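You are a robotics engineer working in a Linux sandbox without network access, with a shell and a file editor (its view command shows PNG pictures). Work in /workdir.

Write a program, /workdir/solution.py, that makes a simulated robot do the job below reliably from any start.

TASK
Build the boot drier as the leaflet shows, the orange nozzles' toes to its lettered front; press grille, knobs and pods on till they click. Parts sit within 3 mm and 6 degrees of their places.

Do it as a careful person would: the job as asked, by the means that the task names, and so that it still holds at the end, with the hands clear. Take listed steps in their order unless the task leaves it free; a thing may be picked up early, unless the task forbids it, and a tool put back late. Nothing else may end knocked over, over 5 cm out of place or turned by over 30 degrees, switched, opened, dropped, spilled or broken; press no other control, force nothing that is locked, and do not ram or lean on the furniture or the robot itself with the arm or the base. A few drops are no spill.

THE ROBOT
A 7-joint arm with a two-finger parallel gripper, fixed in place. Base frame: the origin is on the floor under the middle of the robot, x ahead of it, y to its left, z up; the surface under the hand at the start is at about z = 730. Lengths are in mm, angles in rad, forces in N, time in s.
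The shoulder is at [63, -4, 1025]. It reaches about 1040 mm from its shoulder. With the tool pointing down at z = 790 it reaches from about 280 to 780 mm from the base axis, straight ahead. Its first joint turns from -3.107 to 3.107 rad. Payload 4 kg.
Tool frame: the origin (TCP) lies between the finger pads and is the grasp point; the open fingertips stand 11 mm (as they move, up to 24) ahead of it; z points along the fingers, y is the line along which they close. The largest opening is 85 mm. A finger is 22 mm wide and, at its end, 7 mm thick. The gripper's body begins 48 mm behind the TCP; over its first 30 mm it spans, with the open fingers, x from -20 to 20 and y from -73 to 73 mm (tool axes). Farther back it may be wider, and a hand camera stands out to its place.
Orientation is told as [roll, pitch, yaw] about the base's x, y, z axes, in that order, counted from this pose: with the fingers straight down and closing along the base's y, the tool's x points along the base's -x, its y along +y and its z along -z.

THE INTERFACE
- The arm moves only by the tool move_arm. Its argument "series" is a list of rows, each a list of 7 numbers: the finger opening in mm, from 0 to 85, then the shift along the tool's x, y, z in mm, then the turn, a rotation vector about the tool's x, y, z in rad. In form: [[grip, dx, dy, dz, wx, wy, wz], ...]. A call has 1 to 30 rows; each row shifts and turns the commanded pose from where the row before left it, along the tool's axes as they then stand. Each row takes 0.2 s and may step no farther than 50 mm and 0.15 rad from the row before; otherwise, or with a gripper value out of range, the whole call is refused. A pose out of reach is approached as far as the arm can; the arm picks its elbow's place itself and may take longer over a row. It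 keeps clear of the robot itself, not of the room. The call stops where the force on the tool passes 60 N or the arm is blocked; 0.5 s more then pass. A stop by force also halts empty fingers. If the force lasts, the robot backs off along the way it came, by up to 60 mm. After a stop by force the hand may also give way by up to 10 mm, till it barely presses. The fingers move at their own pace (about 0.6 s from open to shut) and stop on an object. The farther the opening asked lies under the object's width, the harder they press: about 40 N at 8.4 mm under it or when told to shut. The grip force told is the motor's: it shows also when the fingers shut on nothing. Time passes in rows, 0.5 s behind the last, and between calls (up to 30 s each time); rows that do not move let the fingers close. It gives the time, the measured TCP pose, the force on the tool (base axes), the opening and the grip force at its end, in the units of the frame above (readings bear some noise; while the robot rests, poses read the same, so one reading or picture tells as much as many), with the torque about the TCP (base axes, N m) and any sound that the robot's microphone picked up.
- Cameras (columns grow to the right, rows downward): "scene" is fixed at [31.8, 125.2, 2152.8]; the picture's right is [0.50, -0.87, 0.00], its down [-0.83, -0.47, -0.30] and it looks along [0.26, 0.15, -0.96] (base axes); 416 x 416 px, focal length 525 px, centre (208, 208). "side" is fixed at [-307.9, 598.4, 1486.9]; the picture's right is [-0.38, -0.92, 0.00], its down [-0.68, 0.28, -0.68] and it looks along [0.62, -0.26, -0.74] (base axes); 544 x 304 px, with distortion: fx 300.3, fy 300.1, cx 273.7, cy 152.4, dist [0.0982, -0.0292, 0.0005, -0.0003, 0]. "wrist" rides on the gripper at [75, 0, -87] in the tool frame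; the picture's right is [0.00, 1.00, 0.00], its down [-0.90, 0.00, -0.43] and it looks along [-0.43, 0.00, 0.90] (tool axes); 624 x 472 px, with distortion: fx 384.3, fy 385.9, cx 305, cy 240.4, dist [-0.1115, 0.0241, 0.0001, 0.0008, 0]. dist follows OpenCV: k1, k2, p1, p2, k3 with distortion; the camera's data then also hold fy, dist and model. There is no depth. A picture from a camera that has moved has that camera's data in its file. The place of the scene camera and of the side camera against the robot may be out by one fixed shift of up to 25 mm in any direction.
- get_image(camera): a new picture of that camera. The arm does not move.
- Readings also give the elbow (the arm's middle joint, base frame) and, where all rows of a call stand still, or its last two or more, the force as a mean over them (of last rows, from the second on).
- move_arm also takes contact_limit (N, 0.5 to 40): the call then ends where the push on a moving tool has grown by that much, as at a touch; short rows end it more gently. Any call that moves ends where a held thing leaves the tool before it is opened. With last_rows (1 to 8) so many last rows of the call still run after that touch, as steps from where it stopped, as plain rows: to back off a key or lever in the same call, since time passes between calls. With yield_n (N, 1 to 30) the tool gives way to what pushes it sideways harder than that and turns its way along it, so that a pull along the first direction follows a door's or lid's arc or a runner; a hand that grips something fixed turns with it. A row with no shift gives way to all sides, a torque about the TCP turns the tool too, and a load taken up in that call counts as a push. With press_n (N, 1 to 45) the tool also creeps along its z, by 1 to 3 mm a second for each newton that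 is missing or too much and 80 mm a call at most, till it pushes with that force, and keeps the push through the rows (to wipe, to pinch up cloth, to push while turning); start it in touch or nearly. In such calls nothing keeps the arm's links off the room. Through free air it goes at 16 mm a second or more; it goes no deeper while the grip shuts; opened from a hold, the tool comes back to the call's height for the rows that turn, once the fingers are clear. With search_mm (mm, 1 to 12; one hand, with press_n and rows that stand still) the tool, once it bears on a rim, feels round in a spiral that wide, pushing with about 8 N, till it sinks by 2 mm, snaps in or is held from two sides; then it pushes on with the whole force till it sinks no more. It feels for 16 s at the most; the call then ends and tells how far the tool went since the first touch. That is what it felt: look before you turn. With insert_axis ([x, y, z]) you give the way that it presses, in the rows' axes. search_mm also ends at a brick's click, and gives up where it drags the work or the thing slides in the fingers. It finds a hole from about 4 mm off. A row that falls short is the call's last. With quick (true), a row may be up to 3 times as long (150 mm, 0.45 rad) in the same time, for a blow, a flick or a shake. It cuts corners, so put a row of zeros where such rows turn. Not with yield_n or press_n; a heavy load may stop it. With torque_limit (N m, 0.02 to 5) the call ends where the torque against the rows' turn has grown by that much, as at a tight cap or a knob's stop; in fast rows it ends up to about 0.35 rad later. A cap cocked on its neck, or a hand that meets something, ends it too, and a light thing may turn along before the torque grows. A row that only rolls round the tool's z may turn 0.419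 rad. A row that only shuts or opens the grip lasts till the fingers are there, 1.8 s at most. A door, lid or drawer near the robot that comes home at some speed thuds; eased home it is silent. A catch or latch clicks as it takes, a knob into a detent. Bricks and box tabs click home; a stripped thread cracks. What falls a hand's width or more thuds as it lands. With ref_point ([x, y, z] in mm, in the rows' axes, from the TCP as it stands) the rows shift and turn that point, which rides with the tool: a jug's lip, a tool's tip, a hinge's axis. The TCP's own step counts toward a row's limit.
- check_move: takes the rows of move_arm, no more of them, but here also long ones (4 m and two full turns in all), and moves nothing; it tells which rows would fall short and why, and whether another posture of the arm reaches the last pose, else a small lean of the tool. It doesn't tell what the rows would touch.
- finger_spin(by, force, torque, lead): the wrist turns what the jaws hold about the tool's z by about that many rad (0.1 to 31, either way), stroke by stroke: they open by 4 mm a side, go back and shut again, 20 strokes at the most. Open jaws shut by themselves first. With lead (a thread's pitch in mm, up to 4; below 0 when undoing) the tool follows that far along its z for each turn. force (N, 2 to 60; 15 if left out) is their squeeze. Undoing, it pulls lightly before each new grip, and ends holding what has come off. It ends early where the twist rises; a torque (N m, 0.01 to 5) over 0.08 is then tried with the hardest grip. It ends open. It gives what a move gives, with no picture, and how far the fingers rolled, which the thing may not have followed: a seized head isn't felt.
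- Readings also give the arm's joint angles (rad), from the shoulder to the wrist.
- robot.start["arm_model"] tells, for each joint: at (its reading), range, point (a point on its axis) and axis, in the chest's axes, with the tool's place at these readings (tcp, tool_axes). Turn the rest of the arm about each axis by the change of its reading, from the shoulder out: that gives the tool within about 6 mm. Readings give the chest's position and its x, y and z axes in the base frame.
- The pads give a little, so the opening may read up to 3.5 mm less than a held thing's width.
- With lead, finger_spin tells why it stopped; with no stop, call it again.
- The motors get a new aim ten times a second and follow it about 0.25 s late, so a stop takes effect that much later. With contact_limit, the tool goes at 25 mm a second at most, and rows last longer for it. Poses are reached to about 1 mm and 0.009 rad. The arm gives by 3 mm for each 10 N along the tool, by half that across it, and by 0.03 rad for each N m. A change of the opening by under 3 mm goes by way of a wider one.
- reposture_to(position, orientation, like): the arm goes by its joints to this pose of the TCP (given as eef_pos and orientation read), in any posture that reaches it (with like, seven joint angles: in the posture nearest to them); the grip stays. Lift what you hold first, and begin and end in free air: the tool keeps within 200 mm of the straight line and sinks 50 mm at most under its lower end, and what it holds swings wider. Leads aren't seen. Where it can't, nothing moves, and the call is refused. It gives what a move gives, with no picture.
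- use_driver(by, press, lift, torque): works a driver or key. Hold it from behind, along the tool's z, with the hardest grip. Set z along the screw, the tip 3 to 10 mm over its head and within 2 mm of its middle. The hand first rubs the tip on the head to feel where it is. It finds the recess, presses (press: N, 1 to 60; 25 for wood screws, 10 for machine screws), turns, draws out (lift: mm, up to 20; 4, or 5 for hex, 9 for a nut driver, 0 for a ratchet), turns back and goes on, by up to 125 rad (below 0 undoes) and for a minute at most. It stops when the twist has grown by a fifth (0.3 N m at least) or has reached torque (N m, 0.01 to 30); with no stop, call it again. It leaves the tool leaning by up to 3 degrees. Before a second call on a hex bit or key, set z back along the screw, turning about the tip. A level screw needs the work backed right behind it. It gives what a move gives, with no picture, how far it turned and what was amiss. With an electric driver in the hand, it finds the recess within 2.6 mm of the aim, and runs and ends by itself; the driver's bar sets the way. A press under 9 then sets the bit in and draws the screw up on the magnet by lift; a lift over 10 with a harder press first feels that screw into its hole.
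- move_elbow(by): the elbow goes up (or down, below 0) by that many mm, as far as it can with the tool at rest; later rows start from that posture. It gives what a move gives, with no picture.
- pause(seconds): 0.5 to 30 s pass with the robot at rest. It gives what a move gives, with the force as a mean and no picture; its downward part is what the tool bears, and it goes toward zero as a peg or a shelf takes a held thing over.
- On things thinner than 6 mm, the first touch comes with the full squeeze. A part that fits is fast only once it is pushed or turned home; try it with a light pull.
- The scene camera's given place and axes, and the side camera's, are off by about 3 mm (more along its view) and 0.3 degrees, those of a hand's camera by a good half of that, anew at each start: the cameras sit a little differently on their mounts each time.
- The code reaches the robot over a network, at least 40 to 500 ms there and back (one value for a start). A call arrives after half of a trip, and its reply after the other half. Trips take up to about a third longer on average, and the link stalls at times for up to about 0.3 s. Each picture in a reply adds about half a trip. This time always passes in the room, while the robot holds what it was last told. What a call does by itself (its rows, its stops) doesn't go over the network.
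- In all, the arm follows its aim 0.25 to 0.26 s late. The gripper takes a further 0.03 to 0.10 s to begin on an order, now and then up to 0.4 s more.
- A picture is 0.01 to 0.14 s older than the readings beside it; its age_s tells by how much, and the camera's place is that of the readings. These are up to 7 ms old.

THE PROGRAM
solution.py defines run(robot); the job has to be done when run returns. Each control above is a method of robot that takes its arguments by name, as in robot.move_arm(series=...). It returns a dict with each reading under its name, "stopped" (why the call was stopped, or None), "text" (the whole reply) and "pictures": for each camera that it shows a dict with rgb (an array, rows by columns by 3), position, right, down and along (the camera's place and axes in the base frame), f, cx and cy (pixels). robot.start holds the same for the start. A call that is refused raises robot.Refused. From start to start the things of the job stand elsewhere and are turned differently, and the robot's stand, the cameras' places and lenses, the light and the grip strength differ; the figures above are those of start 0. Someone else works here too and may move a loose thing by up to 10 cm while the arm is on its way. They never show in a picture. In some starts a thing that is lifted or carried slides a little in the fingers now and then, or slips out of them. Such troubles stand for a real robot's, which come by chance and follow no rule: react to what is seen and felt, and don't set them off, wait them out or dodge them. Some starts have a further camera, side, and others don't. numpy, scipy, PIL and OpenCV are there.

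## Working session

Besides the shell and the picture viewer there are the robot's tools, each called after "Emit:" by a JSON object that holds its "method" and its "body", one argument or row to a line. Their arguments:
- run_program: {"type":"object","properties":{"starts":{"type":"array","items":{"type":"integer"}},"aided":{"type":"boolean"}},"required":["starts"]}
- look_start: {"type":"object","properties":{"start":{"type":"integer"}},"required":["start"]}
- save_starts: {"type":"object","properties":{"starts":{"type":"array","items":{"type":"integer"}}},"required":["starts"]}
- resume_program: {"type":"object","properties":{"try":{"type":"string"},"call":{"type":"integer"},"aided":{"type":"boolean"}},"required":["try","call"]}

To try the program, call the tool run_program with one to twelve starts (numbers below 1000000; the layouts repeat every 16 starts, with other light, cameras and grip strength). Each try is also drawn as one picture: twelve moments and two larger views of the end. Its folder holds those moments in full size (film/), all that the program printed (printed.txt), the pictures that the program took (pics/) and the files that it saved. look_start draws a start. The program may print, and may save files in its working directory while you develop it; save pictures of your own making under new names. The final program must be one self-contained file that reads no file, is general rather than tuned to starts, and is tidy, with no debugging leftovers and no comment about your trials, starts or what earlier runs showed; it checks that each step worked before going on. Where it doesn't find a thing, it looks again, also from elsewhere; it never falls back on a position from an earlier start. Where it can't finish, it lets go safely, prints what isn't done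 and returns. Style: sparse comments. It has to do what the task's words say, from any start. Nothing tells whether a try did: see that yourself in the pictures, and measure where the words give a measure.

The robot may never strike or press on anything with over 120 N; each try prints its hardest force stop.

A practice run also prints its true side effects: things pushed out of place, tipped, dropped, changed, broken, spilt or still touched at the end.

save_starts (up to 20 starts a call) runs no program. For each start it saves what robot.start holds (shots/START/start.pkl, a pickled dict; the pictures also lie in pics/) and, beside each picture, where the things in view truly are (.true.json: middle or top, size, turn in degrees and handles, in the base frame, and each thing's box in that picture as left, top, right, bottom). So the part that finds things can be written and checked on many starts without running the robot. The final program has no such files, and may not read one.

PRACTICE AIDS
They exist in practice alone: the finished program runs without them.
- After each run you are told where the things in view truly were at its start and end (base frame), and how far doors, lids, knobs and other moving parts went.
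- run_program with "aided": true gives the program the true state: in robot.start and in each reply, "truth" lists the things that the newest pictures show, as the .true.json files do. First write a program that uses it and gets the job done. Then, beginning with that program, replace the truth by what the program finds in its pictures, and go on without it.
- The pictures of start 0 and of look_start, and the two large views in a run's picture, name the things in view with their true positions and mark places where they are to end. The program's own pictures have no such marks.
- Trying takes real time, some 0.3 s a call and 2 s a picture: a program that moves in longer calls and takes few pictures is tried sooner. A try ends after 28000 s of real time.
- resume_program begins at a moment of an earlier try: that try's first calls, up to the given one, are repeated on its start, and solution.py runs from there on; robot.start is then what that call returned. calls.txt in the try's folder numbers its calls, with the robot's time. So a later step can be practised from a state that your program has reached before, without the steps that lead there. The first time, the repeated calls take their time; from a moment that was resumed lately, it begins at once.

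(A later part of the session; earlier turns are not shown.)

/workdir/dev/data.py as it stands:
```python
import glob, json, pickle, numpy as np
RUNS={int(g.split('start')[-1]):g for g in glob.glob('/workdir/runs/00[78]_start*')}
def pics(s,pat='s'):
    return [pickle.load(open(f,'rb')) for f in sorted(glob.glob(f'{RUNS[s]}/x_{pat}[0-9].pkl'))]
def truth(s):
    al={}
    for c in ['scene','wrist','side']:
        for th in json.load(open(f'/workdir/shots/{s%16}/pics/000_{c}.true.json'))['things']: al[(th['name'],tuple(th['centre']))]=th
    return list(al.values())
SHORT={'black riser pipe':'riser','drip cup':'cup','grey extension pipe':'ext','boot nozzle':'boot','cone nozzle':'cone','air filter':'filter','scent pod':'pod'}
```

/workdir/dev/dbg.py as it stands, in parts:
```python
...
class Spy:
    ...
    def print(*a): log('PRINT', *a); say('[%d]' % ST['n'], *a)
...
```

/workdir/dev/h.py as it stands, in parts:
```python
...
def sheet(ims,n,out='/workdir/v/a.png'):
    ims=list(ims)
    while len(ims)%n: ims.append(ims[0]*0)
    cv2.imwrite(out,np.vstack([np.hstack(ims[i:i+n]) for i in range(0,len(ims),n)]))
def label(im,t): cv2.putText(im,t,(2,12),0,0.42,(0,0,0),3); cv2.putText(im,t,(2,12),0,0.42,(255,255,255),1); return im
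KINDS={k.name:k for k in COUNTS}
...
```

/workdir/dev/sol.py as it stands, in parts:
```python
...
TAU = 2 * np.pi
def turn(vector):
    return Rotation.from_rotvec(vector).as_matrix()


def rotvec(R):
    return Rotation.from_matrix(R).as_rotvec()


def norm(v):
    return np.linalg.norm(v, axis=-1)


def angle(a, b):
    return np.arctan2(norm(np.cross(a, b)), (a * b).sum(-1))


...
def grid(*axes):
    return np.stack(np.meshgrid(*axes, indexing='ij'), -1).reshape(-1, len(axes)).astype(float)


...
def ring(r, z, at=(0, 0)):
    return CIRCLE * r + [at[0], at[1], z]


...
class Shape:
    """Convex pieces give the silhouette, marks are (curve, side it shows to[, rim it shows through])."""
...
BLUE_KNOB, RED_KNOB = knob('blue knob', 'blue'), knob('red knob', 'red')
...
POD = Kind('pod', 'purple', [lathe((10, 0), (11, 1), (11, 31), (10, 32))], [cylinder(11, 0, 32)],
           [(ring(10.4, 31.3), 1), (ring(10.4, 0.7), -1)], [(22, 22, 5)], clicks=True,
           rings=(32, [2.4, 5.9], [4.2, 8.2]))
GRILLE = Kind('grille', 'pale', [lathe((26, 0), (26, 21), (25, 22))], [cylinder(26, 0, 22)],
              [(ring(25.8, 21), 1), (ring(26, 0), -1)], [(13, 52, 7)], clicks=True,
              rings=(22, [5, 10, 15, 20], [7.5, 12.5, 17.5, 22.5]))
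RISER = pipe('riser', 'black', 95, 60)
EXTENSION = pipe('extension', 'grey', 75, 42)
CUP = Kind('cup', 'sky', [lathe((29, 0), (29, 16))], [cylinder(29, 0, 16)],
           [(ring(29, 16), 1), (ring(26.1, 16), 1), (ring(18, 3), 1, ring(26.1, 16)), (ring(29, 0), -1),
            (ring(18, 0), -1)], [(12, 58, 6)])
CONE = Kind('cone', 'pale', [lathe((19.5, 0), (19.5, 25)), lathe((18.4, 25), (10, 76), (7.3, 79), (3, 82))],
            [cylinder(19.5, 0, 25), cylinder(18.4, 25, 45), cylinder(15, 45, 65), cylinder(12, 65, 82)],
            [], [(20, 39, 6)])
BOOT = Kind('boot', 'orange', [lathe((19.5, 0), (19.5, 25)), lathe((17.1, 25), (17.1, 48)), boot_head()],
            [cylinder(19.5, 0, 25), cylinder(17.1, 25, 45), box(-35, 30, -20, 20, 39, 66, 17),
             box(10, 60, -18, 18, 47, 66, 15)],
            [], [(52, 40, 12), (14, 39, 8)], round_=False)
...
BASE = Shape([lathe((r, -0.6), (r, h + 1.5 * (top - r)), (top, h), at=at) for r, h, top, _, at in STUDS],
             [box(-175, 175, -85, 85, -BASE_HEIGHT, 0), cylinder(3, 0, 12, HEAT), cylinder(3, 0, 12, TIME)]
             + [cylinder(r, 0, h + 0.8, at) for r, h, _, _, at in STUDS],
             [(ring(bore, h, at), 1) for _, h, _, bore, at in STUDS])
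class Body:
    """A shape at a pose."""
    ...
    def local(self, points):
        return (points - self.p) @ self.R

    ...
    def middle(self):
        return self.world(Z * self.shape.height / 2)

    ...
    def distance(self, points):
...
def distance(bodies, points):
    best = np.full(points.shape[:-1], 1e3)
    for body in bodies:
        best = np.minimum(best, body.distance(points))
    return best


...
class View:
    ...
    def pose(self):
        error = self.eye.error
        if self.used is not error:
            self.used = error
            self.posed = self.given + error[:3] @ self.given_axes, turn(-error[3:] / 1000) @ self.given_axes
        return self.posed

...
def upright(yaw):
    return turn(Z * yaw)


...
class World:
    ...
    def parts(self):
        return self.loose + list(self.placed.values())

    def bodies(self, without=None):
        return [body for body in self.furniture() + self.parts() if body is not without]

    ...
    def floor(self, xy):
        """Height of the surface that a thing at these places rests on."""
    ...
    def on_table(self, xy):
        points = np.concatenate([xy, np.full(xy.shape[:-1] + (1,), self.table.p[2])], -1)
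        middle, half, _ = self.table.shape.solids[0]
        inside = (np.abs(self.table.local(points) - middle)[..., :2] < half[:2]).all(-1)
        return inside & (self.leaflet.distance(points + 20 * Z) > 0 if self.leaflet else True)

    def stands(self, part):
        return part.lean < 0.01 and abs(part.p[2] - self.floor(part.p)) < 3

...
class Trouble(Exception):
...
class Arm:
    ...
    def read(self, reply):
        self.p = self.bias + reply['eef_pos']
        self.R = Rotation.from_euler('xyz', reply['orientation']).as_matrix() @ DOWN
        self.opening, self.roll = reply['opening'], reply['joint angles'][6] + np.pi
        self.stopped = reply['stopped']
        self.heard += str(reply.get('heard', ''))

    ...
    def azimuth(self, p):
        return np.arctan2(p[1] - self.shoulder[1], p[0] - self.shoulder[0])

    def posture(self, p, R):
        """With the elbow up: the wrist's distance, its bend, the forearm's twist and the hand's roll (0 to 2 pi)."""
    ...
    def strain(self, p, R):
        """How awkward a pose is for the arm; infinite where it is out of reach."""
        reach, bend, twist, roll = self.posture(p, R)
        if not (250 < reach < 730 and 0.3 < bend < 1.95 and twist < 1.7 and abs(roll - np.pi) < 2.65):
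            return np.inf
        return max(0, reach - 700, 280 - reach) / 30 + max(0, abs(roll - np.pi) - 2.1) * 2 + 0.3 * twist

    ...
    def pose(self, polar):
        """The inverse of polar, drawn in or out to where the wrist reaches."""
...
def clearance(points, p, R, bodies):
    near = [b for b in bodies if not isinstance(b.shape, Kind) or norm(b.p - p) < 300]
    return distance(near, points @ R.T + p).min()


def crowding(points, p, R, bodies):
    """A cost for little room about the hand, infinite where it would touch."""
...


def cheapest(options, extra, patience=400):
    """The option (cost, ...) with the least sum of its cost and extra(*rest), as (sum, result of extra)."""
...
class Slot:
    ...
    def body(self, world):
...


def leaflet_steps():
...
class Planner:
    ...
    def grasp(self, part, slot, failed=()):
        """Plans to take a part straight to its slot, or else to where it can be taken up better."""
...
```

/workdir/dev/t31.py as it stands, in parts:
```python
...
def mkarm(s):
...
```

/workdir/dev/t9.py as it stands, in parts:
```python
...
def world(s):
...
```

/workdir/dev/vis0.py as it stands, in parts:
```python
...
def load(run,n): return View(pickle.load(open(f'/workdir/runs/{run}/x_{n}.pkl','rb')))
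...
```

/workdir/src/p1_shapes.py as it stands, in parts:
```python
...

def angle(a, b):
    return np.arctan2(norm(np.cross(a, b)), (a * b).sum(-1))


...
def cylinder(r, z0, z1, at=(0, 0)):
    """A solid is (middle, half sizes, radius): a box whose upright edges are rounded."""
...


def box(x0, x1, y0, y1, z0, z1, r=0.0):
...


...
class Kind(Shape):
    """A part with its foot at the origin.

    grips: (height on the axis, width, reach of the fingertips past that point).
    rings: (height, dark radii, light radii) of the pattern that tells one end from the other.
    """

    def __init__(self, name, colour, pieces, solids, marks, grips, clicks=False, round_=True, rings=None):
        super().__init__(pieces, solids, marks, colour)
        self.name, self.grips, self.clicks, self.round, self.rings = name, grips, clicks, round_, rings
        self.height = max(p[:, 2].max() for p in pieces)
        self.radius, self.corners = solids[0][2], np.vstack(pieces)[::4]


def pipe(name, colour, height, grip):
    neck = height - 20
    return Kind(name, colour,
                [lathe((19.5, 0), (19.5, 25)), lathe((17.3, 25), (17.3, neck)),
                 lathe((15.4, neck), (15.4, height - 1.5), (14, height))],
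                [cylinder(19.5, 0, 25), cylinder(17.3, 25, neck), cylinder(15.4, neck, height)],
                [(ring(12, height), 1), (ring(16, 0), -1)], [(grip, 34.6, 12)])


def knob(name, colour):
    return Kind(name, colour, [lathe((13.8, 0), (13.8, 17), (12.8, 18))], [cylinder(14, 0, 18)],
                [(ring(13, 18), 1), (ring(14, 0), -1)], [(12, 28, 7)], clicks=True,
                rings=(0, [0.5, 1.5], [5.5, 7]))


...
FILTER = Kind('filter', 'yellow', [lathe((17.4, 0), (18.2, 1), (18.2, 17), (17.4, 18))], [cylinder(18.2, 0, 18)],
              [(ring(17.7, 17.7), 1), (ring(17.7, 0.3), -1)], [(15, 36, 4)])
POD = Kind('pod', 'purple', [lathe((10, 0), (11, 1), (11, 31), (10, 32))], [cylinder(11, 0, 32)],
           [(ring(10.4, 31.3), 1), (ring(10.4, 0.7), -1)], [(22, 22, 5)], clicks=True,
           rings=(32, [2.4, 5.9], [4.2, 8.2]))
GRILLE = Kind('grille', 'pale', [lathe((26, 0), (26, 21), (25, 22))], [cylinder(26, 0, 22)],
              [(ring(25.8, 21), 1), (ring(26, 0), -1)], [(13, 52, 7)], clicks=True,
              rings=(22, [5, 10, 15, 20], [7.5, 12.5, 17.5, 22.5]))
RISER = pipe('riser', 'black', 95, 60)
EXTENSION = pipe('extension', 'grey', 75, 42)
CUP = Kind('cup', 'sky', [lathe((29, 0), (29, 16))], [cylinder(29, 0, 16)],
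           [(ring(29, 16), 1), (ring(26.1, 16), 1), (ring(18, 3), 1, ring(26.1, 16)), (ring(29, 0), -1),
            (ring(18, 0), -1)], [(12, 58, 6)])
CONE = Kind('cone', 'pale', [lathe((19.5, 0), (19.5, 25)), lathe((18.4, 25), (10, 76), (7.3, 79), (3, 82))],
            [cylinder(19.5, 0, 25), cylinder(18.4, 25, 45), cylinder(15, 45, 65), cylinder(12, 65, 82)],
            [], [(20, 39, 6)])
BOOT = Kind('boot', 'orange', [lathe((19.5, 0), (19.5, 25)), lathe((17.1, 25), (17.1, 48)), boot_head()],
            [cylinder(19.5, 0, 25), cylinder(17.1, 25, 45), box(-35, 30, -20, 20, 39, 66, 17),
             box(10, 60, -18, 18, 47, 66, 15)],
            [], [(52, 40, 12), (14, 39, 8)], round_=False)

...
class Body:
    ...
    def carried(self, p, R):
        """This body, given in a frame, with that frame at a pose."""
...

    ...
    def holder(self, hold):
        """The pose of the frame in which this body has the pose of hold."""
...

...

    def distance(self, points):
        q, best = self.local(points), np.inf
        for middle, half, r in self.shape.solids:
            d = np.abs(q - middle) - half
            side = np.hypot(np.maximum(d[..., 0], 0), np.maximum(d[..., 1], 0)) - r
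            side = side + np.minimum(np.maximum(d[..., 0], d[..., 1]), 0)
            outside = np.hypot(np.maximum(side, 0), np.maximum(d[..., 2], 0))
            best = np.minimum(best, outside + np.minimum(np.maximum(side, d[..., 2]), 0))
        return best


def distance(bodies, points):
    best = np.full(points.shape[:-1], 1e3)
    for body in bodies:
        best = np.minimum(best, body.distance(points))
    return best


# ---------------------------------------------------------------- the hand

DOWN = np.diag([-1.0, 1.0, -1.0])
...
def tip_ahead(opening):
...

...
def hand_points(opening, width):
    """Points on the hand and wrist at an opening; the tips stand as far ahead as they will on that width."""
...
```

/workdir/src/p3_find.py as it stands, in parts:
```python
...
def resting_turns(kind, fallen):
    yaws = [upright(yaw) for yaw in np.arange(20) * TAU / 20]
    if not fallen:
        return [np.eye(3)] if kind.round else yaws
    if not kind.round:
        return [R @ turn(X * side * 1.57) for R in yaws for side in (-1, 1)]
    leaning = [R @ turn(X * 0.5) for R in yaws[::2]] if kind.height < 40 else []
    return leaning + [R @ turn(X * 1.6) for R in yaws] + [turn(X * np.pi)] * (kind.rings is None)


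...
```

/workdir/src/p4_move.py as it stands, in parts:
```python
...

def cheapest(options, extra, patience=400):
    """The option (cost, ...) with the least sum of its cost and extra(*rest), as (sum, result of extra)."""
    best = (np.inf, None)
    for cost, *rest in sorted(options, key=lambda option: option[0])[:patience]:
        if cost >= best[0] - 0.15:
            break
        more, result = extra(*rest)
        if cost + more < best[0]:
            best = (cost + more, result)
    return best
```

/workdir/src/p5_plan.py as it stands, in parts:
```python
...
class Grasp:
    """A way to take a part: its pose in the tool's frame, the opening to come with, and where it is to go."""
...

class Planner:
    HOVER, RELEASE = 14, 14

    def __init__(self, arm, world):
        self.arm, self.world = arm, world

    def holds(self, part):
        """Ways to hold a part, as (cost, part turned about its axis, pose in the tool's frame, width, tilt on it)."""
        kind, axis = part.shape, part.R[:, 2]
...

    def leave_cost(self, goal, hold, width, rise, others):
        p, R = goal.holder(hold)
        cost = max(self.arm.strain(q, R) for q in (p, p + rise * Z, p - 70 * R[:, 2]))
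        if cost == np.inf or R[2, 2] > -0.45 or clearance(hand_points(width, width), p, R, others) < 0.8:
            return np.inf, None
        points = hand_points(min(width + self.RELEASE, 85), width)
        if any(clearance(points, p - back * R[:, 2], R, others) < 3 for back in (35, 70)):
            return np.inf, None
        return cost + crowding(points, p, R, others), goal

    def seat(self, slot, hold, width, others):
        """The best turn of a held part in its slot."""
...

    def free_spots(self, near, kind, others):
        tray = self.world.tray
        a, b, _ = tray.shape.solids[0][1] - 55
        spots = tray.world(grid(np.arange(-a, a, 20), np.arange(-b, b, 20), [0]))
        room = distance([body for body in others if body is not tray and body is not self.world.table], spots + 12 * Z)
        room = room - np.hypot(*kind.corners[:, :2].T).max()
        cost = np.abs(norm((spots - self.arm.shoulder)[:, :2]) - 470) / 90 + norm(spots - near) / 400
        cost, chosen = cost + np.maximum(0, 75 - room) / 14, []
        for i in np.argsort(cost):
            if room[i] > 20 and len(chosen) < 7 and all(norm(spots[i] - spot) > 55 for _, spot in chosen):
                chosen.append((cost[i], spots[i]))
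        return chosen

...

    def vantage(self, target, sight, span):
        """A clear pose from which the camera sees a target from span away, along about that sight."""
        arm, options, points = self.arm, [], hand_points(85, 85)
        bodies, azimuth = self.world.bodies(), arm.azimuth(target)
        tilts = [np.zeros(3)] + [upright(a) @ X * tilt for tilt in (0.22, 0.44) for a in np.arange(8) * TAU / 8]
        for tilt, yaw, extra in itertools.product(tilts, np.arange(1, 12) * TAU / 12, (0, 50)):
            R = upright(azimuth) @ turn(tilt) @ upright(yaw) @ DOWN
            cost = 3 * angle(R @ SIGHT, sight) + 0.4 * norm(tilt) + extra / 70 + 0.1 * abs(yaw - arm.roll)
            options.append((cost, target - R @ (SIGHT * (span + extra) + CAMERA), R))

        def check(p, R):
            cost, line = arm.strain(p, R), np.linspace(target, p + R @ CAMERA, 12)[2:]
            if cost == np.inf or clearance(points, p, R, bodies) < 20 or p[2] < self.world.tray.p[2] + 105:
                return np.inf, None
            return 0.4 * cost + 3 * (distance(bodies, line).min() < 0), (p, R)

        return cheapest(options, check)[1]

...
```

```bash
cd /workdir/dev; cat t10.py; cat > mkw.py <<'E'
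from t9 import *
W={}
for s in range(16,32):
    V,w=world(s)
    W[s%16]=dict(base=(w.base.p,w.base.R),**{k:(getattr(w,k).shape.solids,getattr(w,k).p,getattr(w,k).R) for k in ('tray','table','leaflet')},parts=pickle.load(open(f'found{s}.pkl','rb')))
pickle.dump(W,open('worlds.pkl','wb'))
E
ls found*; time python mkw.py
```

```text
from t9 import *
K={k.name:k for k in COUNTS}
def loadw(s):
    V,w=world(s); VB=mkviews(pics(s,'b'),V[0].eye) if s>=20 else []
    F=[]
    for n,p,R,sc in pickle.load(open(f'found{s}.pkl','rb')): b=Body(K[n],p,R); b.score=sc; F.append(b)
    return V+VB,w,F
if __name__=='__main__':
  ims=[]
  for s,names in ((25,['cup','blue knob','grille','filter']),(30,['cup','pod','boot','cone'])):
    V,w,F=loadw(s)
    for n in names:
        b=min((f for f in F if f.shape.name==n),key=lambda f:norm(f.p-w.base.p))
        if n!='boot': b=refine(Body(b.shape,[*b.middle[:2],w.floor(b.p)]),V,[5,5,.1,1e-4,1e-4,1e-4],[w.base])
        vs=[v for v in V if outline(v,b,[w.base])[3]>0.9]
        vs.sort(key=lambda v:-angle(v.given-b.p,Z))
        for v in (vs[0],vs[len(vs)//2],vs[-1]): ims.append(drawb(v,[b],300,6))
  sheet(ims,6)
found16.pkl
found17.pkl
found18.pkl
found19.pkl
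found20.pkl
found21.pkl
found22.pkl
found23.pkl
found24.pkl
found25.pkl
found26.pkl
found27.pkl
found28.pkl
found29.pkl
found30.pkl
found31.pkl
real	0m15.927s
user	0m16.233s
sys	0m0.589s
```

```bash
cd /workdir/dev; cat > sim.py <<'E'
from t31 import *
WS=pickle.load(open('/workdir/dev/worlds.pkl','rb'))
def mkworld(L):
    d=WS[L]; w=World.__new__(World); w.base=Body(BASE,*d['base']); w.placed={}; w.ghosts=[]
    for k in ('tray','table','leaflet'): setattr(w,k,Body(Shape([],d[k][0]),d[k][1],d[k][2]))
    w.loose=[]
    for n,p,R,sc in d['parts']: b=Body(KINDS[n],p,R); b.score=sc; w.loose.append(b)
    return w
LEAN={CONE:100,EXTENSION:96,RISER:93}
def pts(b): return b.world(np.vstack(b.shape.pieces))
def settle(w,kind,mid,R,others,z0=None):
    b=Body(kind,[0,0,0],R); b.p=np.r_[mid[:2],0]-b.middle*[1,1,0]
    b.p[2]=(w.floor(b.middle) if z0 is None else z0)-pts(b)[:,2].min()
    d=distance(others,pts(b)+0.6*Z).min()
    return b if d>0 and w.on_table(b.middle[:2]) and min(b.distance(o.world([s[0] for s in o.shape.solids])).min() for o in others)>0 else None
def restR(kind,yaw,mode,rng):
    if mode=='up': return upright(yaw)
    if mode=='flip': return upright(yaw)@turn(X*np.pi)
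    if kind is BOOT: return upright(yaw)@turn(X*rng.choice([-1,1])*np.pi/2)
    return upright(yaw)@turn(Y*np.radians(LEAN.get(kind,90)))
def scenario(seed):
    rng=np.random.default_rng(seed); L=seed%16; w=mkworld(L); steps=leaflet_steps(); k=rng.integers(20)
    for s in steps[:k+1]:
        part=min((p for p in w.loose if p.shape is s.kind),key=lambda p:(not w.stands(p),norm(p.p-w.base.p))); w.loose.remove(part)
        if s is not steps[k]: w.placed[s]=s.body(w)
    slot=steps[k]; kind=slot.kind; others=w.bodies()
    mode=rng.choice(['lie','flip'],p=[0.15,0.85] if kind in(CUP,GRILLE) else [0.7,0.3] if kind in (BLUE_KNOB,RED_KNOB) else [0.9,0.1] if kind is POD else [1,0])
    while True:
        t=rng.uniform(0.2,1); mid=part.p*(1-t)+slot.body(w).p*t+np.r_[rng.normal(0,45,2),0]; yaw=rng.uniform(0,TAU)
        b=settle(w,kind,mid,restR(kind,yaw,mode,rng),others)
        if b is not None: break
    if mode=='lie' and kind is not BOOT and kind is not CONE:
        way=upright(yaw)@Y; z0=w.floor(b.middle)
        for d in np.arange(0,rng.uniform(0,120),1.0):
            if w.floor(mid+way*d)!=z0: break
            c=settle(w,kind,mid+way*d,b.R,others)
            if c is None:
                if rng.random()<0.6 and w.base.distance(pts(b)).min()<2 and z0<760:
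                    y0=rotvec(w.base.R)[2]; y=y0+np.round((yaw-y0)/(np.pi/2))*np.pi/2; m=b.middle
                    for e in np.arange(0,40):
                        c=settle(w,kind,m+upright(y)@Y*e,restR(kind,y,mode,rng),others)
                        if c is None: break
                        b=c
                break
            b=c
    w.loose.append(b); arm=mkarm(L); return w,arm,Planner(arm,w),slot,b,steps
def laid(w,goal):
    if 1.3<goal.lean<1.8 and goal.shape in LEAN:
        a=goal.R[:,2]; R=upright(np.arctan2(a[1],a[0]))@turn(Y*np.radians(LEAN[goal.shape])); b=Body(goal.shape,goal.p,R); b.p[2]+=w.floor(b.middle)-pts(b)[:,2].min(); return b
    return goal
def solve_part(w,pl,slot,p):
    out=[]
    for n in range(6):
        cost,g=pl.grasp(p,slot)
        if g is None: return False,out+['NONE'],p
        out.append('%s c%.0f t%.0f'%('seat' if g.direct else 'l%.0f'%np.degrees(g.goal.lean),cost,np.degrees(angle(g.pose()[1][:,2],-Z))))
        if g.direct: return True,out,p
        w.loose.remove(p); p=laid(w,g.goal); w.loose.append(p)
    return False,out+['LOOP'],p
def topview(w,part,size=300,half=170):
    im=np.full((size,size,3),255,np.uint8); k=size/2/half
    f=lambda P:np.round(size/2+(w.base.local(P)-w.base.local(part.middle))[:,:2]*[k,-k]).astype(np.int32)
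    for b,c in ((w.table,(150,200,230)),(w.tray,(150,200,150)),(w.leaflet,(240,240,240)),(w.base,(130,130,130))):
        for m,h,r in b.shape.solids[:1 if b is w.table else 99]:
            P=np.vstack([m+h*s+ring(r,0) for s in grid([-1,1],[-1,1],[-1,1])]); hull=cv2.convexHull(f(b.world(P))); cv2.fillConvexPoly(im,hull,c); cv2.polylines(im,[hull],True,(0,0,0))
    for b in w.parts():
        for pc in b.shape.pieces:
            hull=cv2.convexHull(f(b.world(pc))); cv2.fillConvexPoly(im,hull,(0,0,255) if b is part else tuple([int(255-b.shape.height*2)]*2+[0])); cv2.polylines(im,[hull],True,(0,0,0))
    return im
if __name__=='__main__':
    a,b=map(int,sys.argv[1:3]); bad=[]; T=0; N=collections.Counter()
    for seed in range(a,b):
        w,arm,pl,slot,p,steps=scenario(seed); t0=time.time(); ok,out,q=solve_part(w,pl,slot,p); T=max(T,time.time()-t0); N[len(out) if ok else 'bad']+=1
        if not ok:
            bad.append(seed); print(seed,slot.label,w.base.local(p.middle).round(),'lean %.0f'%np.degrees(p.lean),out,flush=True)
    print(dict(N),'max %.0fs'%T,bad)
E
(python sim.py 0 60 > o1.txt &  python sim.py 60 120 > o2.txt; wait); cat o1.txt o2.txt
```

```text
Still running in the background as job /tmp/bash_jobs.1000/0735f06f81c3 (pid 4123).
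```

```bash
cd /workdir/dev; cat o1.txt o2.txt; ps aux | grep sim.py | head; echo $OMP_NUM_THREADS
```

```text
0 right cone [-102.   -9.   16.] lean 100 ['NONE']
5 front right cup [216. -58. -47.] lean 180 ['NONE']
7 left boot [-264.  -12.  -35.] lean 90 ['l90 c25 t0', 'l90 c25 t0', 'l90 c25 t0', 'l90 c25 t0', 'l90 c25 t0', 'l90 c25 t0', 'LOOP']
8 left extension [-92. -13.  19.] lean 96 ['NONE']
12 front left cup [  64. -142.  -47.] lean 180 ['NONE']
13 right cone [125.  12.  16.] lean 100 ['NONE']
14 left pod [-187.   76.  -44.] lean 90 ['NONE']
16 rear left cup [-23.  74.   8.] lean 180 ['NONE']
17 left extension [92.  5. 19.] lean 96 ['NONE']
19 rear right cup [-140. -124.  -47.] lean 180 ['NONE']
24 rear right riser [ 48. -41.  19.] lean 93 ['NONE']
25 rear left cup [-211. -226.  -26.] lean 90 ['l90 c23 t0', 'l90 c22 t0', 'l90 c22 t0', 'l90 c22 t0', 'l90 c22 t0', 'l90 c22 t0', 'LOOP']
28 front right cup [236. -67. -47.] lean 180 ['NONE']
34 red knob [-162.  -14.    9.] lean 180 ['NONE']
37 left pod [-187.  -18.  -44.] lean 90 ['NONE']
38 right pod [94. 41. 11.] lean 90 ['NONE']
40 rear right cup [-176. -195.  -47.] lean 180 ['NONE']
41 front right cup [273. -99. -47.] lean 180 ['NONE']
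44 front right cup [216.   0. -47.] lean 180 ['NONE']
47 red knob [ -63. -161.  -46.] lean 180 ['NONE']
60 left pod [  12. -194.  -44.] lean 90 ['NONE']
63 front right riser [195.  22. -36.] lean 93 ['NONE']
64 rear left cup [ 138. -152.  -47.] lean 180 ['NONE']
69 red knob [-26. -99. -41.] lean 90 ['NONE']
70 front left cup [ 290. -122.  -47.] lean 180 ['NONE']
73 left cone [120. -11.  16.] lean 100 ['NONE']
75 front right cup [-119. -182.  -47.] lean 180 ['NONE']
76 rear right cup [-93. -74.   8.] lean 180 ['NONE']
77 red knob [  36. -102.  -41.] lean 90 ['NONE']
80 left boot [-315. -112.  -35.] lean 90 ['l90 c25 t0', 'l90 c24 t0', 'l90 c24 t0', 'l90 c24 t0', 'l90 c24 t0', 'l90 c24 t0', 'LOOP']
83 left extension [-81. -58.  19.] lean 96 ['NONE']
84 front right cup [-175. -163.  -47.] lean 180 ['NONE']
87 front left cup [216. -79. -47.] lean 180 ['NONE']
88 rear left cup [   0. -139.  -47.] lean 180 ['NONE']
89 right cone [-174. -104.  -39.] lean 100 ['l90 c29 t15', 'l90 c22 t2', 'l90 c22 t2', 'l90 c22 t2', 'l90 c22 t2', 'l90 c22 t2', 'LOOP']
90 front right cup [278. -66. -47.] lean 180 ['NONE']
91 left extension [-190.   83.  -36.] lean 96 ['NONE']
94 blue knob [ 77. -29.   9.] lean 180 ['NONE']
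95 front left riser [276.   4. -36.] lean 93 ['NONE']
100 right extension [349. -46. -36.] lean 96 ['NONE']
101 rear left riser [-183.  108.  -36.] lean 93 ['NONE']
103 rear right cup [ -99. -120.  -47.] lean 180 ['NONE']
104 left extension [-285.   -4.  -36.] lean 96 ['NONE']
agent     4150  0.0  0.0   4320  2684 ?        S    06:21   0:00 grep sim.py
```

```bash
cd /workdir/dev; pkill -f sim.py
cat > t34.py <<'E'
from sim import *
ims=[]
for seed in map(int,sys.argv[1:]):
    w,arm,pl,slot,p,steps=scenario(seed); ims.append(label(topview(w,p,250),f'{seed} {slot.label} l{np.degrees(p.lean):.0f}'))
sheet(ims,5)
E
python t34.py 0 8 13 14 17 24 25 37 38 60 63 69 73 83 91 95 100 101 104 7
```

```text
(no output)
```

View /workdir/v/a.png

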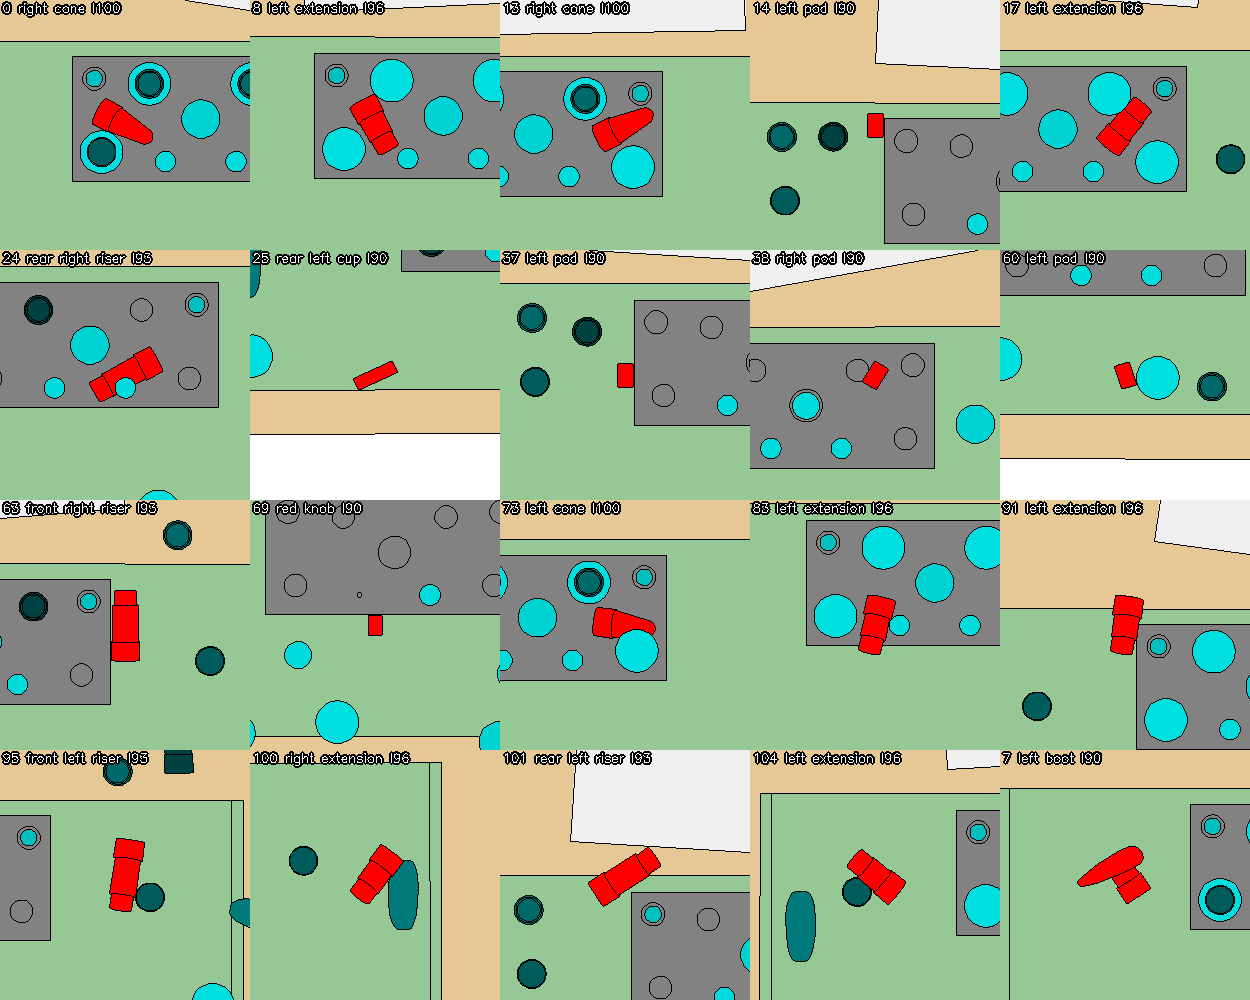

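```bash
cd /workdir; cp -r src src_011; python - <<'E'
s=open('src/p1_shapes.py').read()
s=s.replace('''    grips: (height on the axis, width, reach of the fingertips past that point).
    rings: (height, dark radii, light radii) of the pattern that tells one end from the other.
    """

    def __init__(self, name, colour, pieces, solids, marks, grips, clicks=False, round_=True, rings=None):
        super().__init__(pieces, solids, marks, colour)
        self.name, self.grips, self.clicks, self.round, self.rings = name, grips, clicks, round_, rings
''','''    grips: (height on the axis, width, reach of the fingertips past that point), the best first.
    rings: (height, dark radii, light radii) of the pattern that tells one end from the other.
    droop: how far its axis dips when it lies.
    """

    def __init__(self, name, colour, pieces, solids, marks, grips, clicks=False, round_=True, rings=None, droop=0.0):
        super().__init__(pieces, solids, marks, colour)
        self.name, self.grips, self.clicks, self.round, self.rings = name, grips, clicks, round_, rings
        self.lying = np.pi / 2 + droop
''')
s=s.replace('''def pipe(name, colour, height, grip):''','''def pipe(name, colour, height, sites, droop):''')
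s=s.replace('''[(ring(12, height), 1), (ring(16, 0), -1)], [(grip, 34.6, 12)])''','''[(ring(12, height), 1), (ring(16, 0), -1)],
                [(site, 34.6, 12) for site in sites] + [(11, 39, 8), (height - 8, 30.8, 6)], droop=droop)''')
s=s.replace('''[(12, 28, 7)], clicks=True''','''[(12, 28, 7), (6, 28, 7)], clicks=True''')
s=s.replace('''[(15, 36, 4)])''','''[(15, 36, 4), (9, 36, 4)])''')
s=s.replace('''[(22, 22, 5)], clicks''','''[(22, 22, 5), (10, 22, 5)], clicks''')
s=s.replace('''[(13, 52, 7)], clicks''','''[(13, 52, 7), (7, 52, 7)], clicks''')
s=s.replace('''[(12, 58, 6)])''','''[(12, 58, 6), (4, 58, 6)])''')
s=s.replace('''pipe('riser', 'black', 95, 60)''','''pipe('riser', 'black', 95, (60, 40), 0.05)''')
s=s.replace('''pipe('extension', 'grey', 75, 42)''','''pipe('extension', 'grey', 75, (42,), 0.1)''')
s=s.replace('''[], [(20, 39, 6)])''','''[], [(20, 39, 6), (10, 39, 6)], droop=0.175)''')
s=s.replace('''[cylinder(19.5, 0, 25), cylinder(17.1, 25, 45), box(-35, 30, -20, 20, 39, 66, 17),
             box(10, 60, -18, 18, 47, 66, 15)],
            [], [(52, 40, 12), (14, 39, 8)], round_=False)''','''[cylinder(19.5, 0, 25), cylinder(17.1, 25, 45), box(-35, 30, -20, 20, 44, 66, 17),
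             box(-32, 28, -14, 14, 38, 44, 12), box(10, 60, -18, 18, 47, 66, 15)],
            [], [(52, 40, 12), (14, 39, 8), (9, 39, 4)], round_=False)''')
open('src/p1_shapes.py','w').write(s)

s=open('src/p3_find.py').read()
s=s.replace("[R @ turn(X * 1.6) for R in yaws]","[R @ turn(X * kind.lying) for R in yaws]")
open('src/p3_find.py','w').write(s)

s=open('src/p5_plan.py').read()
a=s.index('class Planner:'); b=s.index('    def leave_cost(')
s=s[:a]+'''def floor_poses(hold, width, stance):
    """How a held part can be left on a floor at the origin: standing (stance 0), lying (1) or upside down (2).

    Each pose comes with the hand's lean; a round part left aslant rocks onto its foot.
    """
    kind, poses = hold.shape, []
    slant = 0.45 * np.arctan2(2 * kind.radius, kind.height)
    for lean in ([0, slant, -slant][:3 if kind.round else 1], [kind.lying, -kind.lying], [np.pi] * kind.round)[stance]:
        part = Body(kind, np.zeros(3), turn((Y if kind.round else X) * lean))
        part.p -= [*part.middle[:2], part.world(kind.corners)[:, 2].min()]
        p, R = part.holder(hold)
        if R[2, 2] < -0.45 and (hand_points(width, width) @ R[2]).min() + p[2] > 1.5:
            poses.append((np.arccos(min(-R[2, 2], 1)), part))
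    return poses


Grip = collections.namedtuple('Grip', 'cost hold width leans')


@functools.lru_cache(maxsize=None)
def grips_for(kind):
    """The ways to hold a kind of part, each with the least lean of the hand that leaves it in each stance."""
    ways, grips = [], []
    for rank, grip in enumerate(kind.grips):
        spins = [0] if kind.round else np.arange(24) * TAU / 24 if rank else (0, np.pi)
        ways += [(2 * (rank > 0), upright(spin) @ turn(Y * tilt), *grip)
                 for spin in spins for tilt in np.arange(48) * TAU / 48]
    if kind.round and kind.height < 76:
        ways += [(3, turn(Y * np.pi / 2) @ upright(side * np.pi / 2), kind.height / 2, kind.height, 4)
                 for side in (-1, 1)]
    for cost, R, site, width, depth in ways:
        for less in range(0, depth, 3):
            hold = Body(kind, Z * (tip_ahead(width) - depth + less) - site * (R @ DOWN)[2], (R @ DOWN).T)
            if hold.distance(hand_points(width + 4, width)).min() > 0.5:
                leans = [min([lean for lean, _ in floor_poses(hold, width, stance)], default=np.inf)
                         for stance in range(3)]
                grips.append(Grip(cost + 0.3 * less, hold, width, leans))
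    return grips


class Planner:
    HOVER, RELEASE = 14, 14

    def __init__(self, arm, world):
        self.arm, self.world = arm, world

    @staticmethod
    def grips_on(part):
        """The grips that come to a part from above, as (cost, part turned about its axis, grip)."""
        grips, turns = grips_for(part.shape), [part.R]
        if part.shape.round:
            level = part.R.T @ np.cross(Z, part.R[:, 2])
            first = np.arctan2(-level[0], level[1]) if norm(level) > 0.1 else 0.0
            turns = [part.R @ upright(first + spin) for spin in np.arange(24) * TAU / 24]
        ups = np.einsum('gij,tj->tgi', [grip.hold.R for grip in grips], np.array(turns)[:, 2])
        leans, slopes = np.arccos(np.clip(-ups[..., 2], -1, 1)), np.abs(ups[..., 1])
        parts = [Body(part.shape, part.p, R) for R in turns]
        return [(grips[g].cost + 1.5 * leans[t, g] + 3 * slopes[t, g], parts[t], grips[g])
                for t, g in np.argwhere((leans < 1.07) & (slopes < 0.62))]

    def reach_for(self, part, grip, others):
        """The cost of coming to a grip, with the grasp."""
        (p, R), width = part.holder(grip.hold), grip.width
        top = max(self.world.tray.p[2] + 103, part.world(part.shape.corners)[:, 2].max() + 22)
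        back = np.clip((top - p[2]) / -R[2, 2] + 25, 55, 135)
        cost = max(self.arm.strain(q, R) for q in (p, p - back * R[:, 2], p + 45 * Z))
        best = (np.inf, None)
        for spare, extra in ((6, 2), (10, 0.7), (18, 0)) if cost < np.inf else ():
            opening = min(width + spare, 85)
            points = hand_points(opening, width)
            total = cost + extra + crowding(points, p, R, others)
            if total == np.inf:
                break
            on_the_way = (p - k * R[:, 2] for k in (10, 22, 0.6 * back, back))
            if total < best[0] and all(clearance(points, q, R, others + [part]) > 2 for q in on_the_way):
                best = (total, Grasp(part, grip.hold, width, opening, back))
        return best

'''+s[b:]
a=s.index('    def free_spots('); b=s.index('    def vantage(')
s=s[:a]+'''    def free_spots(self, part, others, shun):
        """Roomy places on the tray for a part, each with a cost."""
        tray = self.world.tray
        a, b, _ = tray.shape.solids[0][1] - 50
        spots = tray.world(grid(np.arange(-a, a, 20), np.arange(-b, b, 20), [0]))
        room = distance([body for body in others if body is not tray and body is not self.world.table], spots + 12 * Z)
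        room = np.minimum(room, distance(shun, spots) - 90) - np.hypot(*part.shape.corners[:, :2].T).max()
        cost = np.abs(norm((spots - self.arm.shoulder)[:, :2]) - 470) / 90 + norm(spots - part.p) / 400
        cost, chosen = cost + np.maximum(0, 75 - room) / 14, []
        for i in np.argsort(cost):
            if room[i] > 12 and len(chosen) < 8 and all(norm(spots[i] - spot) > 55 for _, spot in chosen):
                chosen.append((cost[i], spots[i]))
        return chosen

    def onward(self, part, stance, others):
        """The cost of taking a part up so that it can be left in a better stance."""
        options = [option for option in self.grips_on(part) if min(option[2].leans[:stance]) < 0.95]
        return cheapest(options, lambda turned, grip: self.reach_for(turned, grip, others), 40)[0]

    def rest(self, hold, width, spots, stance, others, known):
        """The best pose on a free spot in which to leave a held part for a better grasp; known caches onward."""
        kind, options = hold.shape, []
        for (lean, part), (cost, spot), spin in itertools.product(floor_poses(hold, width, stance), spots,
                                                                  np.arange(12) * TAU / 12):
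            goal, out = part.carried(spot, upright(spin)), upright(self.arm.azimuth(spot)) @ X
            if not stance:
                cost += 2 * goal.lean if kind.round else 2 * max(0, goal.R[:, 0] @ out + 0.3)
            options.append((cost + 2 * lean ** 2, goal))

        def check(goal):
            if distance(others, goal.world(kind.corners) + 16 * Z).min() < 12:
                return np.inf, None
            key = (*goal.p.round(), *goal.R[:, 2 if kind.round else 0].round(1))
            cost = known.get(key, 0) + self.leave_cost(goal, hold, width, 45, others)[0]
            if stance and cost < np.inf and key not in known:
                known[key] = self.onward(goal, stance, others) / 2
                cost += known[key]
            return cost, goal

        return cheapest(options, check)

    def berth(self, hold, width, others):
        """A pose in which to be rid of a held part: in the best stance, else turned as it is."""
        part = hold.carried(self.arm.p, self.arm.R)
        spots = self.free_spots(part, others, [])
        if not spots:
            raise Trouble('there is no room to put it down')
        part.p = part.p + spots[0][1] - [*part.middle[:2], part.world(part.shape.corners)[:, 2].min()]
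        return next(filter(None, (self.rest(hold, width, spots, stance, others, {})[1] for stance in range(3))), part)

    def grasp(self, part, slot, failed=(), shun=()):
        """Plans to take a part straight to its slot, if any, or else to where it can be taken up better."""
        others, known = self.world.bodies(without=part), {}
        grips, spots = self.grips_on(part), self.free_spots(part, others, shun)
        starts, ends = {}, {}

        def whole(i, stance):
            _, turned, grip = grips[i]
            if i not in starts:
                starts[i] = self.reach_for(turned, grip, others)
            cost, grasp = starts[i]
            if grasp is None:
                return np.inf, None
            key = (grip.hold, stance)
            if key not in ends:
                ends[key] = (self.seat(slot, grip.hold, grip.width, others) if stance is None
                             else self.rest(grip.hold, grip.width, spots, stance, others, known))
            grasp = copy.copy(grasp)
            grasp.goal, grasp.direct = ends[key][1], stance is None
            p, R = grasp.pose()
            cost += 3 * sum(norm(p - q) < 30 and abs(R[:, 1] @ Q[:, 1]) > 0.9 for q, Q in failed)
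            return cost + ends[key][0] + 0.08 * abs(self.arm.posture(p, R)[3] - self.arm.roll), grasp

        best = (np.inf, None)
        for stance, price in [(None, 0)] * bool(slot) + [(0, 9), (1, 20), (2, 31)]:
            if best[0] > price + 4:
                options = []
                for i, (cost, _, grip) in enumerate(grips):
                    tilt = angle(grip.hold.R[:, 2], -Z)
                    if stance is None and tilt < 0.55 and (grip.cost < 2 or not part.shape.clicks):
                        options.append((cost + 2.5 * tilt, i, stance))
                    elif stance is not None and grip.leans[stance] < np.inf:
                        options.append((price + cost + grip.leans[stance] ** 2, i, stance))
                best = min(best, cheapest(options, whole, 1500), key=lambda result: result[0])
        return best

'''+s[b:]
open('src/p5_plan.py','w').write(s)

s=open('dev/sim.py').read()
s=s.replace("def pts(b): return b.world(np.vstack(b.shape.pieces))","""@functools.lru_cache(None)
def dense(k):
    P=np.vstack(k.pieces); E=[np.vstack([p[i:i+48]*(1-t)+p[i+48:i+96]*t for i in range(0,len(p)-48,48) for t in (.2,.4,.6,.8)])[::2] for p in k.pieces]; return np.vstack([P]+E)
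def pts(b): return b.world(dense(b.shape))""")
s=s.replace("rng.random()<0.6","rng.random()<0.4")
s=s.replace("    return goal\ndef solve_part","    if 0<goal.lean<0.7: return Body(goal.shape,[*goal.p[:2],w.floor(goal.p)])\n    return goal\ndef solve_part")
open('dev/sim.py','w').write(s)
E
cd dev; python - <<'E'
from sim import *
import cProfile,pstats
for k in COUNTS:
    t=time.time(); print(k.name,len(grips_for(k)),'%.1f'%(time.time()-t),end='; ')
pr=cProfile.Profile(); pr.enable()
for seed in (5,7,12,25,34,89,14):
    w,arm,pl,slot,p,steps=scenario(seed); t0=time.time(); print(seed,slot.label,solve_part(w,pl,slot,p)[:2],'%.1fs'%(time.time()-t0),flush=True)
pr.disable(); pstats.Stats(pr).sort_stats('cumtime').print_stats(16)
E
```

```text
blue knob 292 0.0; red knob 292 0.0; filter 196 0.0; pod 196 0.0; grille 292 0.0; riser 461 0.1; cup 196 0.0; extension 323 0.1; cone 178 0.0; boot 4218 1.0; 5 front right cup (True, ['l90 c33 t38', 'l34 c14 t15', 'seat c0 t0']) 9.2s
7 left boot (False, ['NONE']) 33.9s
12 front left cup (True, ['l90 c29 t45', 'l34 c12 t22', 'seat c0 t0']) 5.7s
25 rear left cup (True, ['l34 c12 t30', 'seat c0 t0']) 3.4s
34 red knob (True, ['l90 c30 t45', 'l26 c14 t22', 'seat c0 t0']) 5.6s
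89 right cone (True, ['l100 c28 t30', 'l11 c14 t48', 'seat c0 t0']) 9.9s
14 left pod (False, ['NONE']) 0.8s
         47124460 function calls (47066832 primitive calls) in 68.880 seconds

   Ordered by: cumulative time
   List reduced from 272 to 16 due to restriction <16>

   ncalls  tottime  percall  cumtime  percall filename:lineno(function)
        7    0.002    0.000   68.517    9.788 /workdir/dev/sim.py:55(solve_part)
       16    0.042    0.003   68.512    4.282 /workdir/dev/sol.py:1254(grasp)
   421/35    0.029    0.000   66.873    1.911 /workdir/dev/sol.py:1052(cheapest)
     5632    0.023    0.000   66.862    0.012 /workdir/dev/sol.py:1260(whole)
      215    0.058    0.000   51.645    0.240 /workdir/dev/sol.py:1223(rest)
    12513    0.098    0.000   50.724    0.004 /workdir/dev/sol.py:1233(check)
    49808    0.726    0.000   47.728    0.001 /workdir/dev/sol.py:194(distance)
   730105   44.631    0.000   46.965    0.000 /workdir/dev/sol.py:183(distance)
    37088    0.781    0.000   38.840    0.001 /workdir/dev/sol.py:1040(clearance)
    12315    0.065    0.000   33.705    0.003 /workdir/dev/sol.py:1184(leave_cost)
     6852    0.058    0.000   19.138    0.003 /workdir/dev/sol.py:1166(reach_for)
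     8773    0.019    0.000   15.871    0.002 /workdir/dev/sol.py:1045(crowding)
89602/32370    0.033    0.000   13.679    0.000 {built-in method builtins.max}
    57501    0.093    0.000   13.628    0.000 /workdir/dev/sol.py:948(strain)
    57911    0.902    0.000   13.624    0.000 /workdir/dev/sol.py:937(posture)
```

```bash
cd /workdir/dev; python - <<'E'
from sim import *
w,arm,pl,slot,p,steps=scenario(7)
print(p.R.round(2))
rows=set()
for c,t,g in pl.grips_on(p):
    if g.leans[0]<np.inf:
        P,R=t.holder(g.hold); fl=(hand_points(g.width+10,g.width)@R[2]).min()+P[2]-w.floor(p.p)
        rows.add((round(np.degrees(g.leans[0])),round(np.degrees(angle(R[:,2],-Z))),round(c,1),round(abs(R[2,1]),2),round(fl,1),g.cost))
for r in sorted(rows)[:40]: print(r)
E
```

```text
[[-0.98 -0.    0.2 ]
 [ 0.2  -0.    0.98]
 [ 0.    1.    0.  ]]
(52, 38, np.float64(3.9), np.float64(0.0), np.float64(9.6), 2.9)
(60, 30, np.float64(3.7), np.float64(0.0), np.float64(10.5), 2.9)
(60, 30, np.float64(4.6), np.float64(0.0), np.float64(13.1), 3.8)
(60, 33, np.float64(4.5), np.float64(0.26), np.float64(2.7), 2.9)
(60, 33, np.float64(5.4), np.float64(0.26), np.float64(5.2), 3.8)
```

```bash
cd /workdir; python - <<'E'
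s=open('src/p1_shapes.py').read()
s=s.replace('''box(-35, 30, -20, 20, 44, 66, 17),
             box(-32, 28, -14, 14, 38, 44, 12), box(10, 60, -18, 18, 47, 66, 15)],''','''box(-32, 26, -14, 14, 38, 47, 13),
             box(-35, 34, -20, 20, 47, 66, 19), box(10, 60, -17, 17, 48, 66, 16)],''')
s=s.replace('''def angle(a, b):
    return np.arctan2(norm(np.cross(a, b)), (a * b).sum(-1))
''','''def cross(a, b):
    return a[..., [1, 2, 0]] * b[..., [2, 0, 1]] - a[..., [2, 0, 1]] * b[..., [1, 2, 0]]


def angle(a, b):
    return np.arctan2(norm(cross(a, b)), (a * b).sum(-1))
''')
a=s.index('    def distance(self, points):'); b=s.index('# ---------------------------------------------------------------- the hand')
s=s[:a]+'''    def distance(self, points):
        (x, y, z), best = np.moveaxis(self.local(points), -1, 0).copy(), np.inf
        for middle, half, r in self.shape.solids:
            dx, dy, dz = np.abs(x - middle[0]) - half[0], np.abs(y - middle[1]) - half[1], np.abs(z - middle[2]) - half[2]
            side = np.sqrt(np.maximum(dx, 0) ** 2 + np.maximum(dy, 0) ** 2) + np.minimum(np.maximum(dx, dy), 0) - r
            outside = np.sqrt(np.maximum(side, 0) ** 2 + np.maximum(dz, 0) ** 2)
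            best = np.minimum(best, outside + np.minimum(np.maximum(side, dz), 0))
        return best


def distance(bodies, points):
    best = np.full(points.shape[:-1], 1e3)
    for body in bodies:
        best = np.minimum(best, body.distance(points))
    return best


'''+s[b:]
s=s.replace('np.cross(','cross(')
open('src/p1_shapes.py','w').write(s)
for f in ('p2_vision','p3_find','p4_move','p5_plan','p6_job'):
    s=open(f'src/{f}.py').read().replace('np.cross(','cross(')
    if f=='p4_move':
        s=s.replace('''    near = [b for b in bodies if not isinstance(b.shape, Kind) or norm(b.p - p) < 300]
    return distance(near, points @ R.T + p).min()
''','''    """The least distance from the bodies, up to 60 mm, of points that ride with the tool."""
    points = points @ R.T + p
    low, high = points.min(0) - 160, points.max(0) + 160
    near = [b for b in bodies if not isinstance(b.shape, Kind) or ((b.p > low) & (b.p < high)).all()]
    return min(distance(near, points).min(), 60)
''')
    if f=='p5_plan':
        s=s.replace('''            on_the_way = (p - k * R[:, 2] for k in (10, 22, 0.6 * back, back))
            if total < best[0] and all(clearance(points, q, R, others + [part]) > 2 for q in on_the_way):
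''','''            on_the_way = (p - k * R[:, 2] for k in (10, 22, 0.6 * back, back))
            if total < best[0] and all(clearance(points, q, R, others) > 2 and clearance(points, q, R, [part]) > 0.5
                                       for q in on_the_way):
''')
    open(f'src/{f}.py','w').write(s)
E
cd dev; python - <<'E'
from sim import *
import cProfile,pstats
pr=cProfile.Profile(); pr.enable()
for seed in (5,7,12,25,34,89,14,80):
    w,arm,pl,slot,p,steps=scenario(seed); t0=time.time(); print(seed,slot.label,solve_part(w,pl,slot,p)[:2],'%.1fs'%(time.time()-t0),flush=True)
pr.disable(); pstats.Stats(pr).sort_stats('tottime').print_stats(6)
E
```

```text
5 front right cup (True, ['l90 c33 t38', 'l34 c14 t15', 'seat c0 t0']) 9.0s
7 left boot (True, ['l90 c25 t0', 'l0 c18 t37', 'seat c1 t7']) 30.7s
12 front left cup (True, ['l90 c29 t45', 'l34 c12 t22', 'seat c0 t0']) 5.5s
25 rear left cup (True, ['l34 c12 t30', 'seat c0 t0']) 3.2s
34 red knob (True, ['l90 c30 t45', 'l26 c14 t22', 'seat c0 t0']) 5.2s
89 right cone (True, ['l100 c28 t30', 'l11 c14 t48', 'seat c0 t0']) 8.5s
14 left pod (False, ['NONE']) 0.5s
80 left boot (True, ['l90 c24 t0', 'l0 c18 t37', 'seat c1 t0']) 72.7s
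         57475009 function calls (57354438 primitive calls) in 135.824 seconds

   Ordered by: internal time
   List reduced from 272 to 6 due to restriction <6>

   ncalls  tottime  percall  cumtime  percall filename:lineno(function)
  1483869   95.616    0.000  111.621    0.000 /workdir/dev/sol.py:187(distance)
  1485044    5.002    0.000    5.002    0.000 /workdir/dev/sol.py:164(local)
  2968641    4.747    0.000    4.747    0.000 {method 'reduce' of 'numpy.ufunc' objects}
   663408    4.650    0.000    4.650    0.000 /workdir/dev/sol.py:28(cross)
    97056    3.212    0.000   81.395    0.001 /workdir/dev/sol.py:1043(clearance)
```

```bash
cd /workdir; python - <<'E'
s=open('src/p4_move.py').read()
a=s.index('def cheapest(')
s=s[:a]+'''def cheapest(options, extra, patience=400, enough=400):
    """The option (cost, ...) with the least sum of its cost and extra(*rest), as (sum, result of extra)."""
    best = (np.inf, None)
    for cost, *rest in sorted(options, key=lambda option: option[0])[:patience]:
        if cost >= best[0] - 0.15 or not enough:
            break
        more, result = extra(*rest)
        enough -= int(more < np.inf)
        if cost + more < best[0]:
            best = (cost + more, result)
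    return best
'''
open('src/p4_move.py','w').write(s)
s=open('src/p5_plan.py').read()
s=s.replace("return cheapest(options, check)\n\n    def berth","return cheapest(options, check, enough=10)\n\n    def berth")
s=s.replace("cheapest(options, whole, 1500)","cheapest(options, whole, 1500, 150 if stance is None else 20)")
s=s.replace("self.reach_for(turned, grip, others), 40)[0]","self.reach_for(turned, grip, others), 40, 3)[0]")
open('src/p5_plan.py','w').write(s)
E
cd dev; python h.py; (timeout 560 python sim.py 0 60 > o1.txt &  timeout 560 python sim.py 60 120 > o2.txt; wait); cat o1.txt o2.txt
```

```text
0 right cone [-102.   -9.   16.] lean 100 ['NONE']
13 right cone [125.  12.  16.] lean 100 ['NONE']
14 left pod [-187.   76.  -44.] lean 90 ['NONE']
16 rear left cup [-23.  74.   8.] lean 180 ['NONE']
19 rear right cup [-140. -124.  -47.] lean 180 ['NONE']
33 right cone [-134.   10.   16.] lean 100 ['NONE']
37 left pod [-187.  -18.  -44.] lean 90 ['NONE']
{'bad': 7, 2: 28, 3: 24, 4: 1} max 8s [0, 13, 14, 16, 19, 33, 37]
63 front right riser [195.  22. -36.] lean 93 ['NONE']
69 red knob [ -26. -101.  -41.] lean 90 ['NONE']
77 red knob [  36. -102.  -41.] lean 90 ['NONE']
90 front right cup [278. -66. -47.] lean 180 ['NONE']
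110 rear right cup [114.  16.   8.] lean 180 ['NONE']
113 grille [231.  17. -44.] lean 180 ['NONE']
{3: 28, 2: 26, 'bad': 6} max 15s [63, 69, 77, 90, 110, 113]
```

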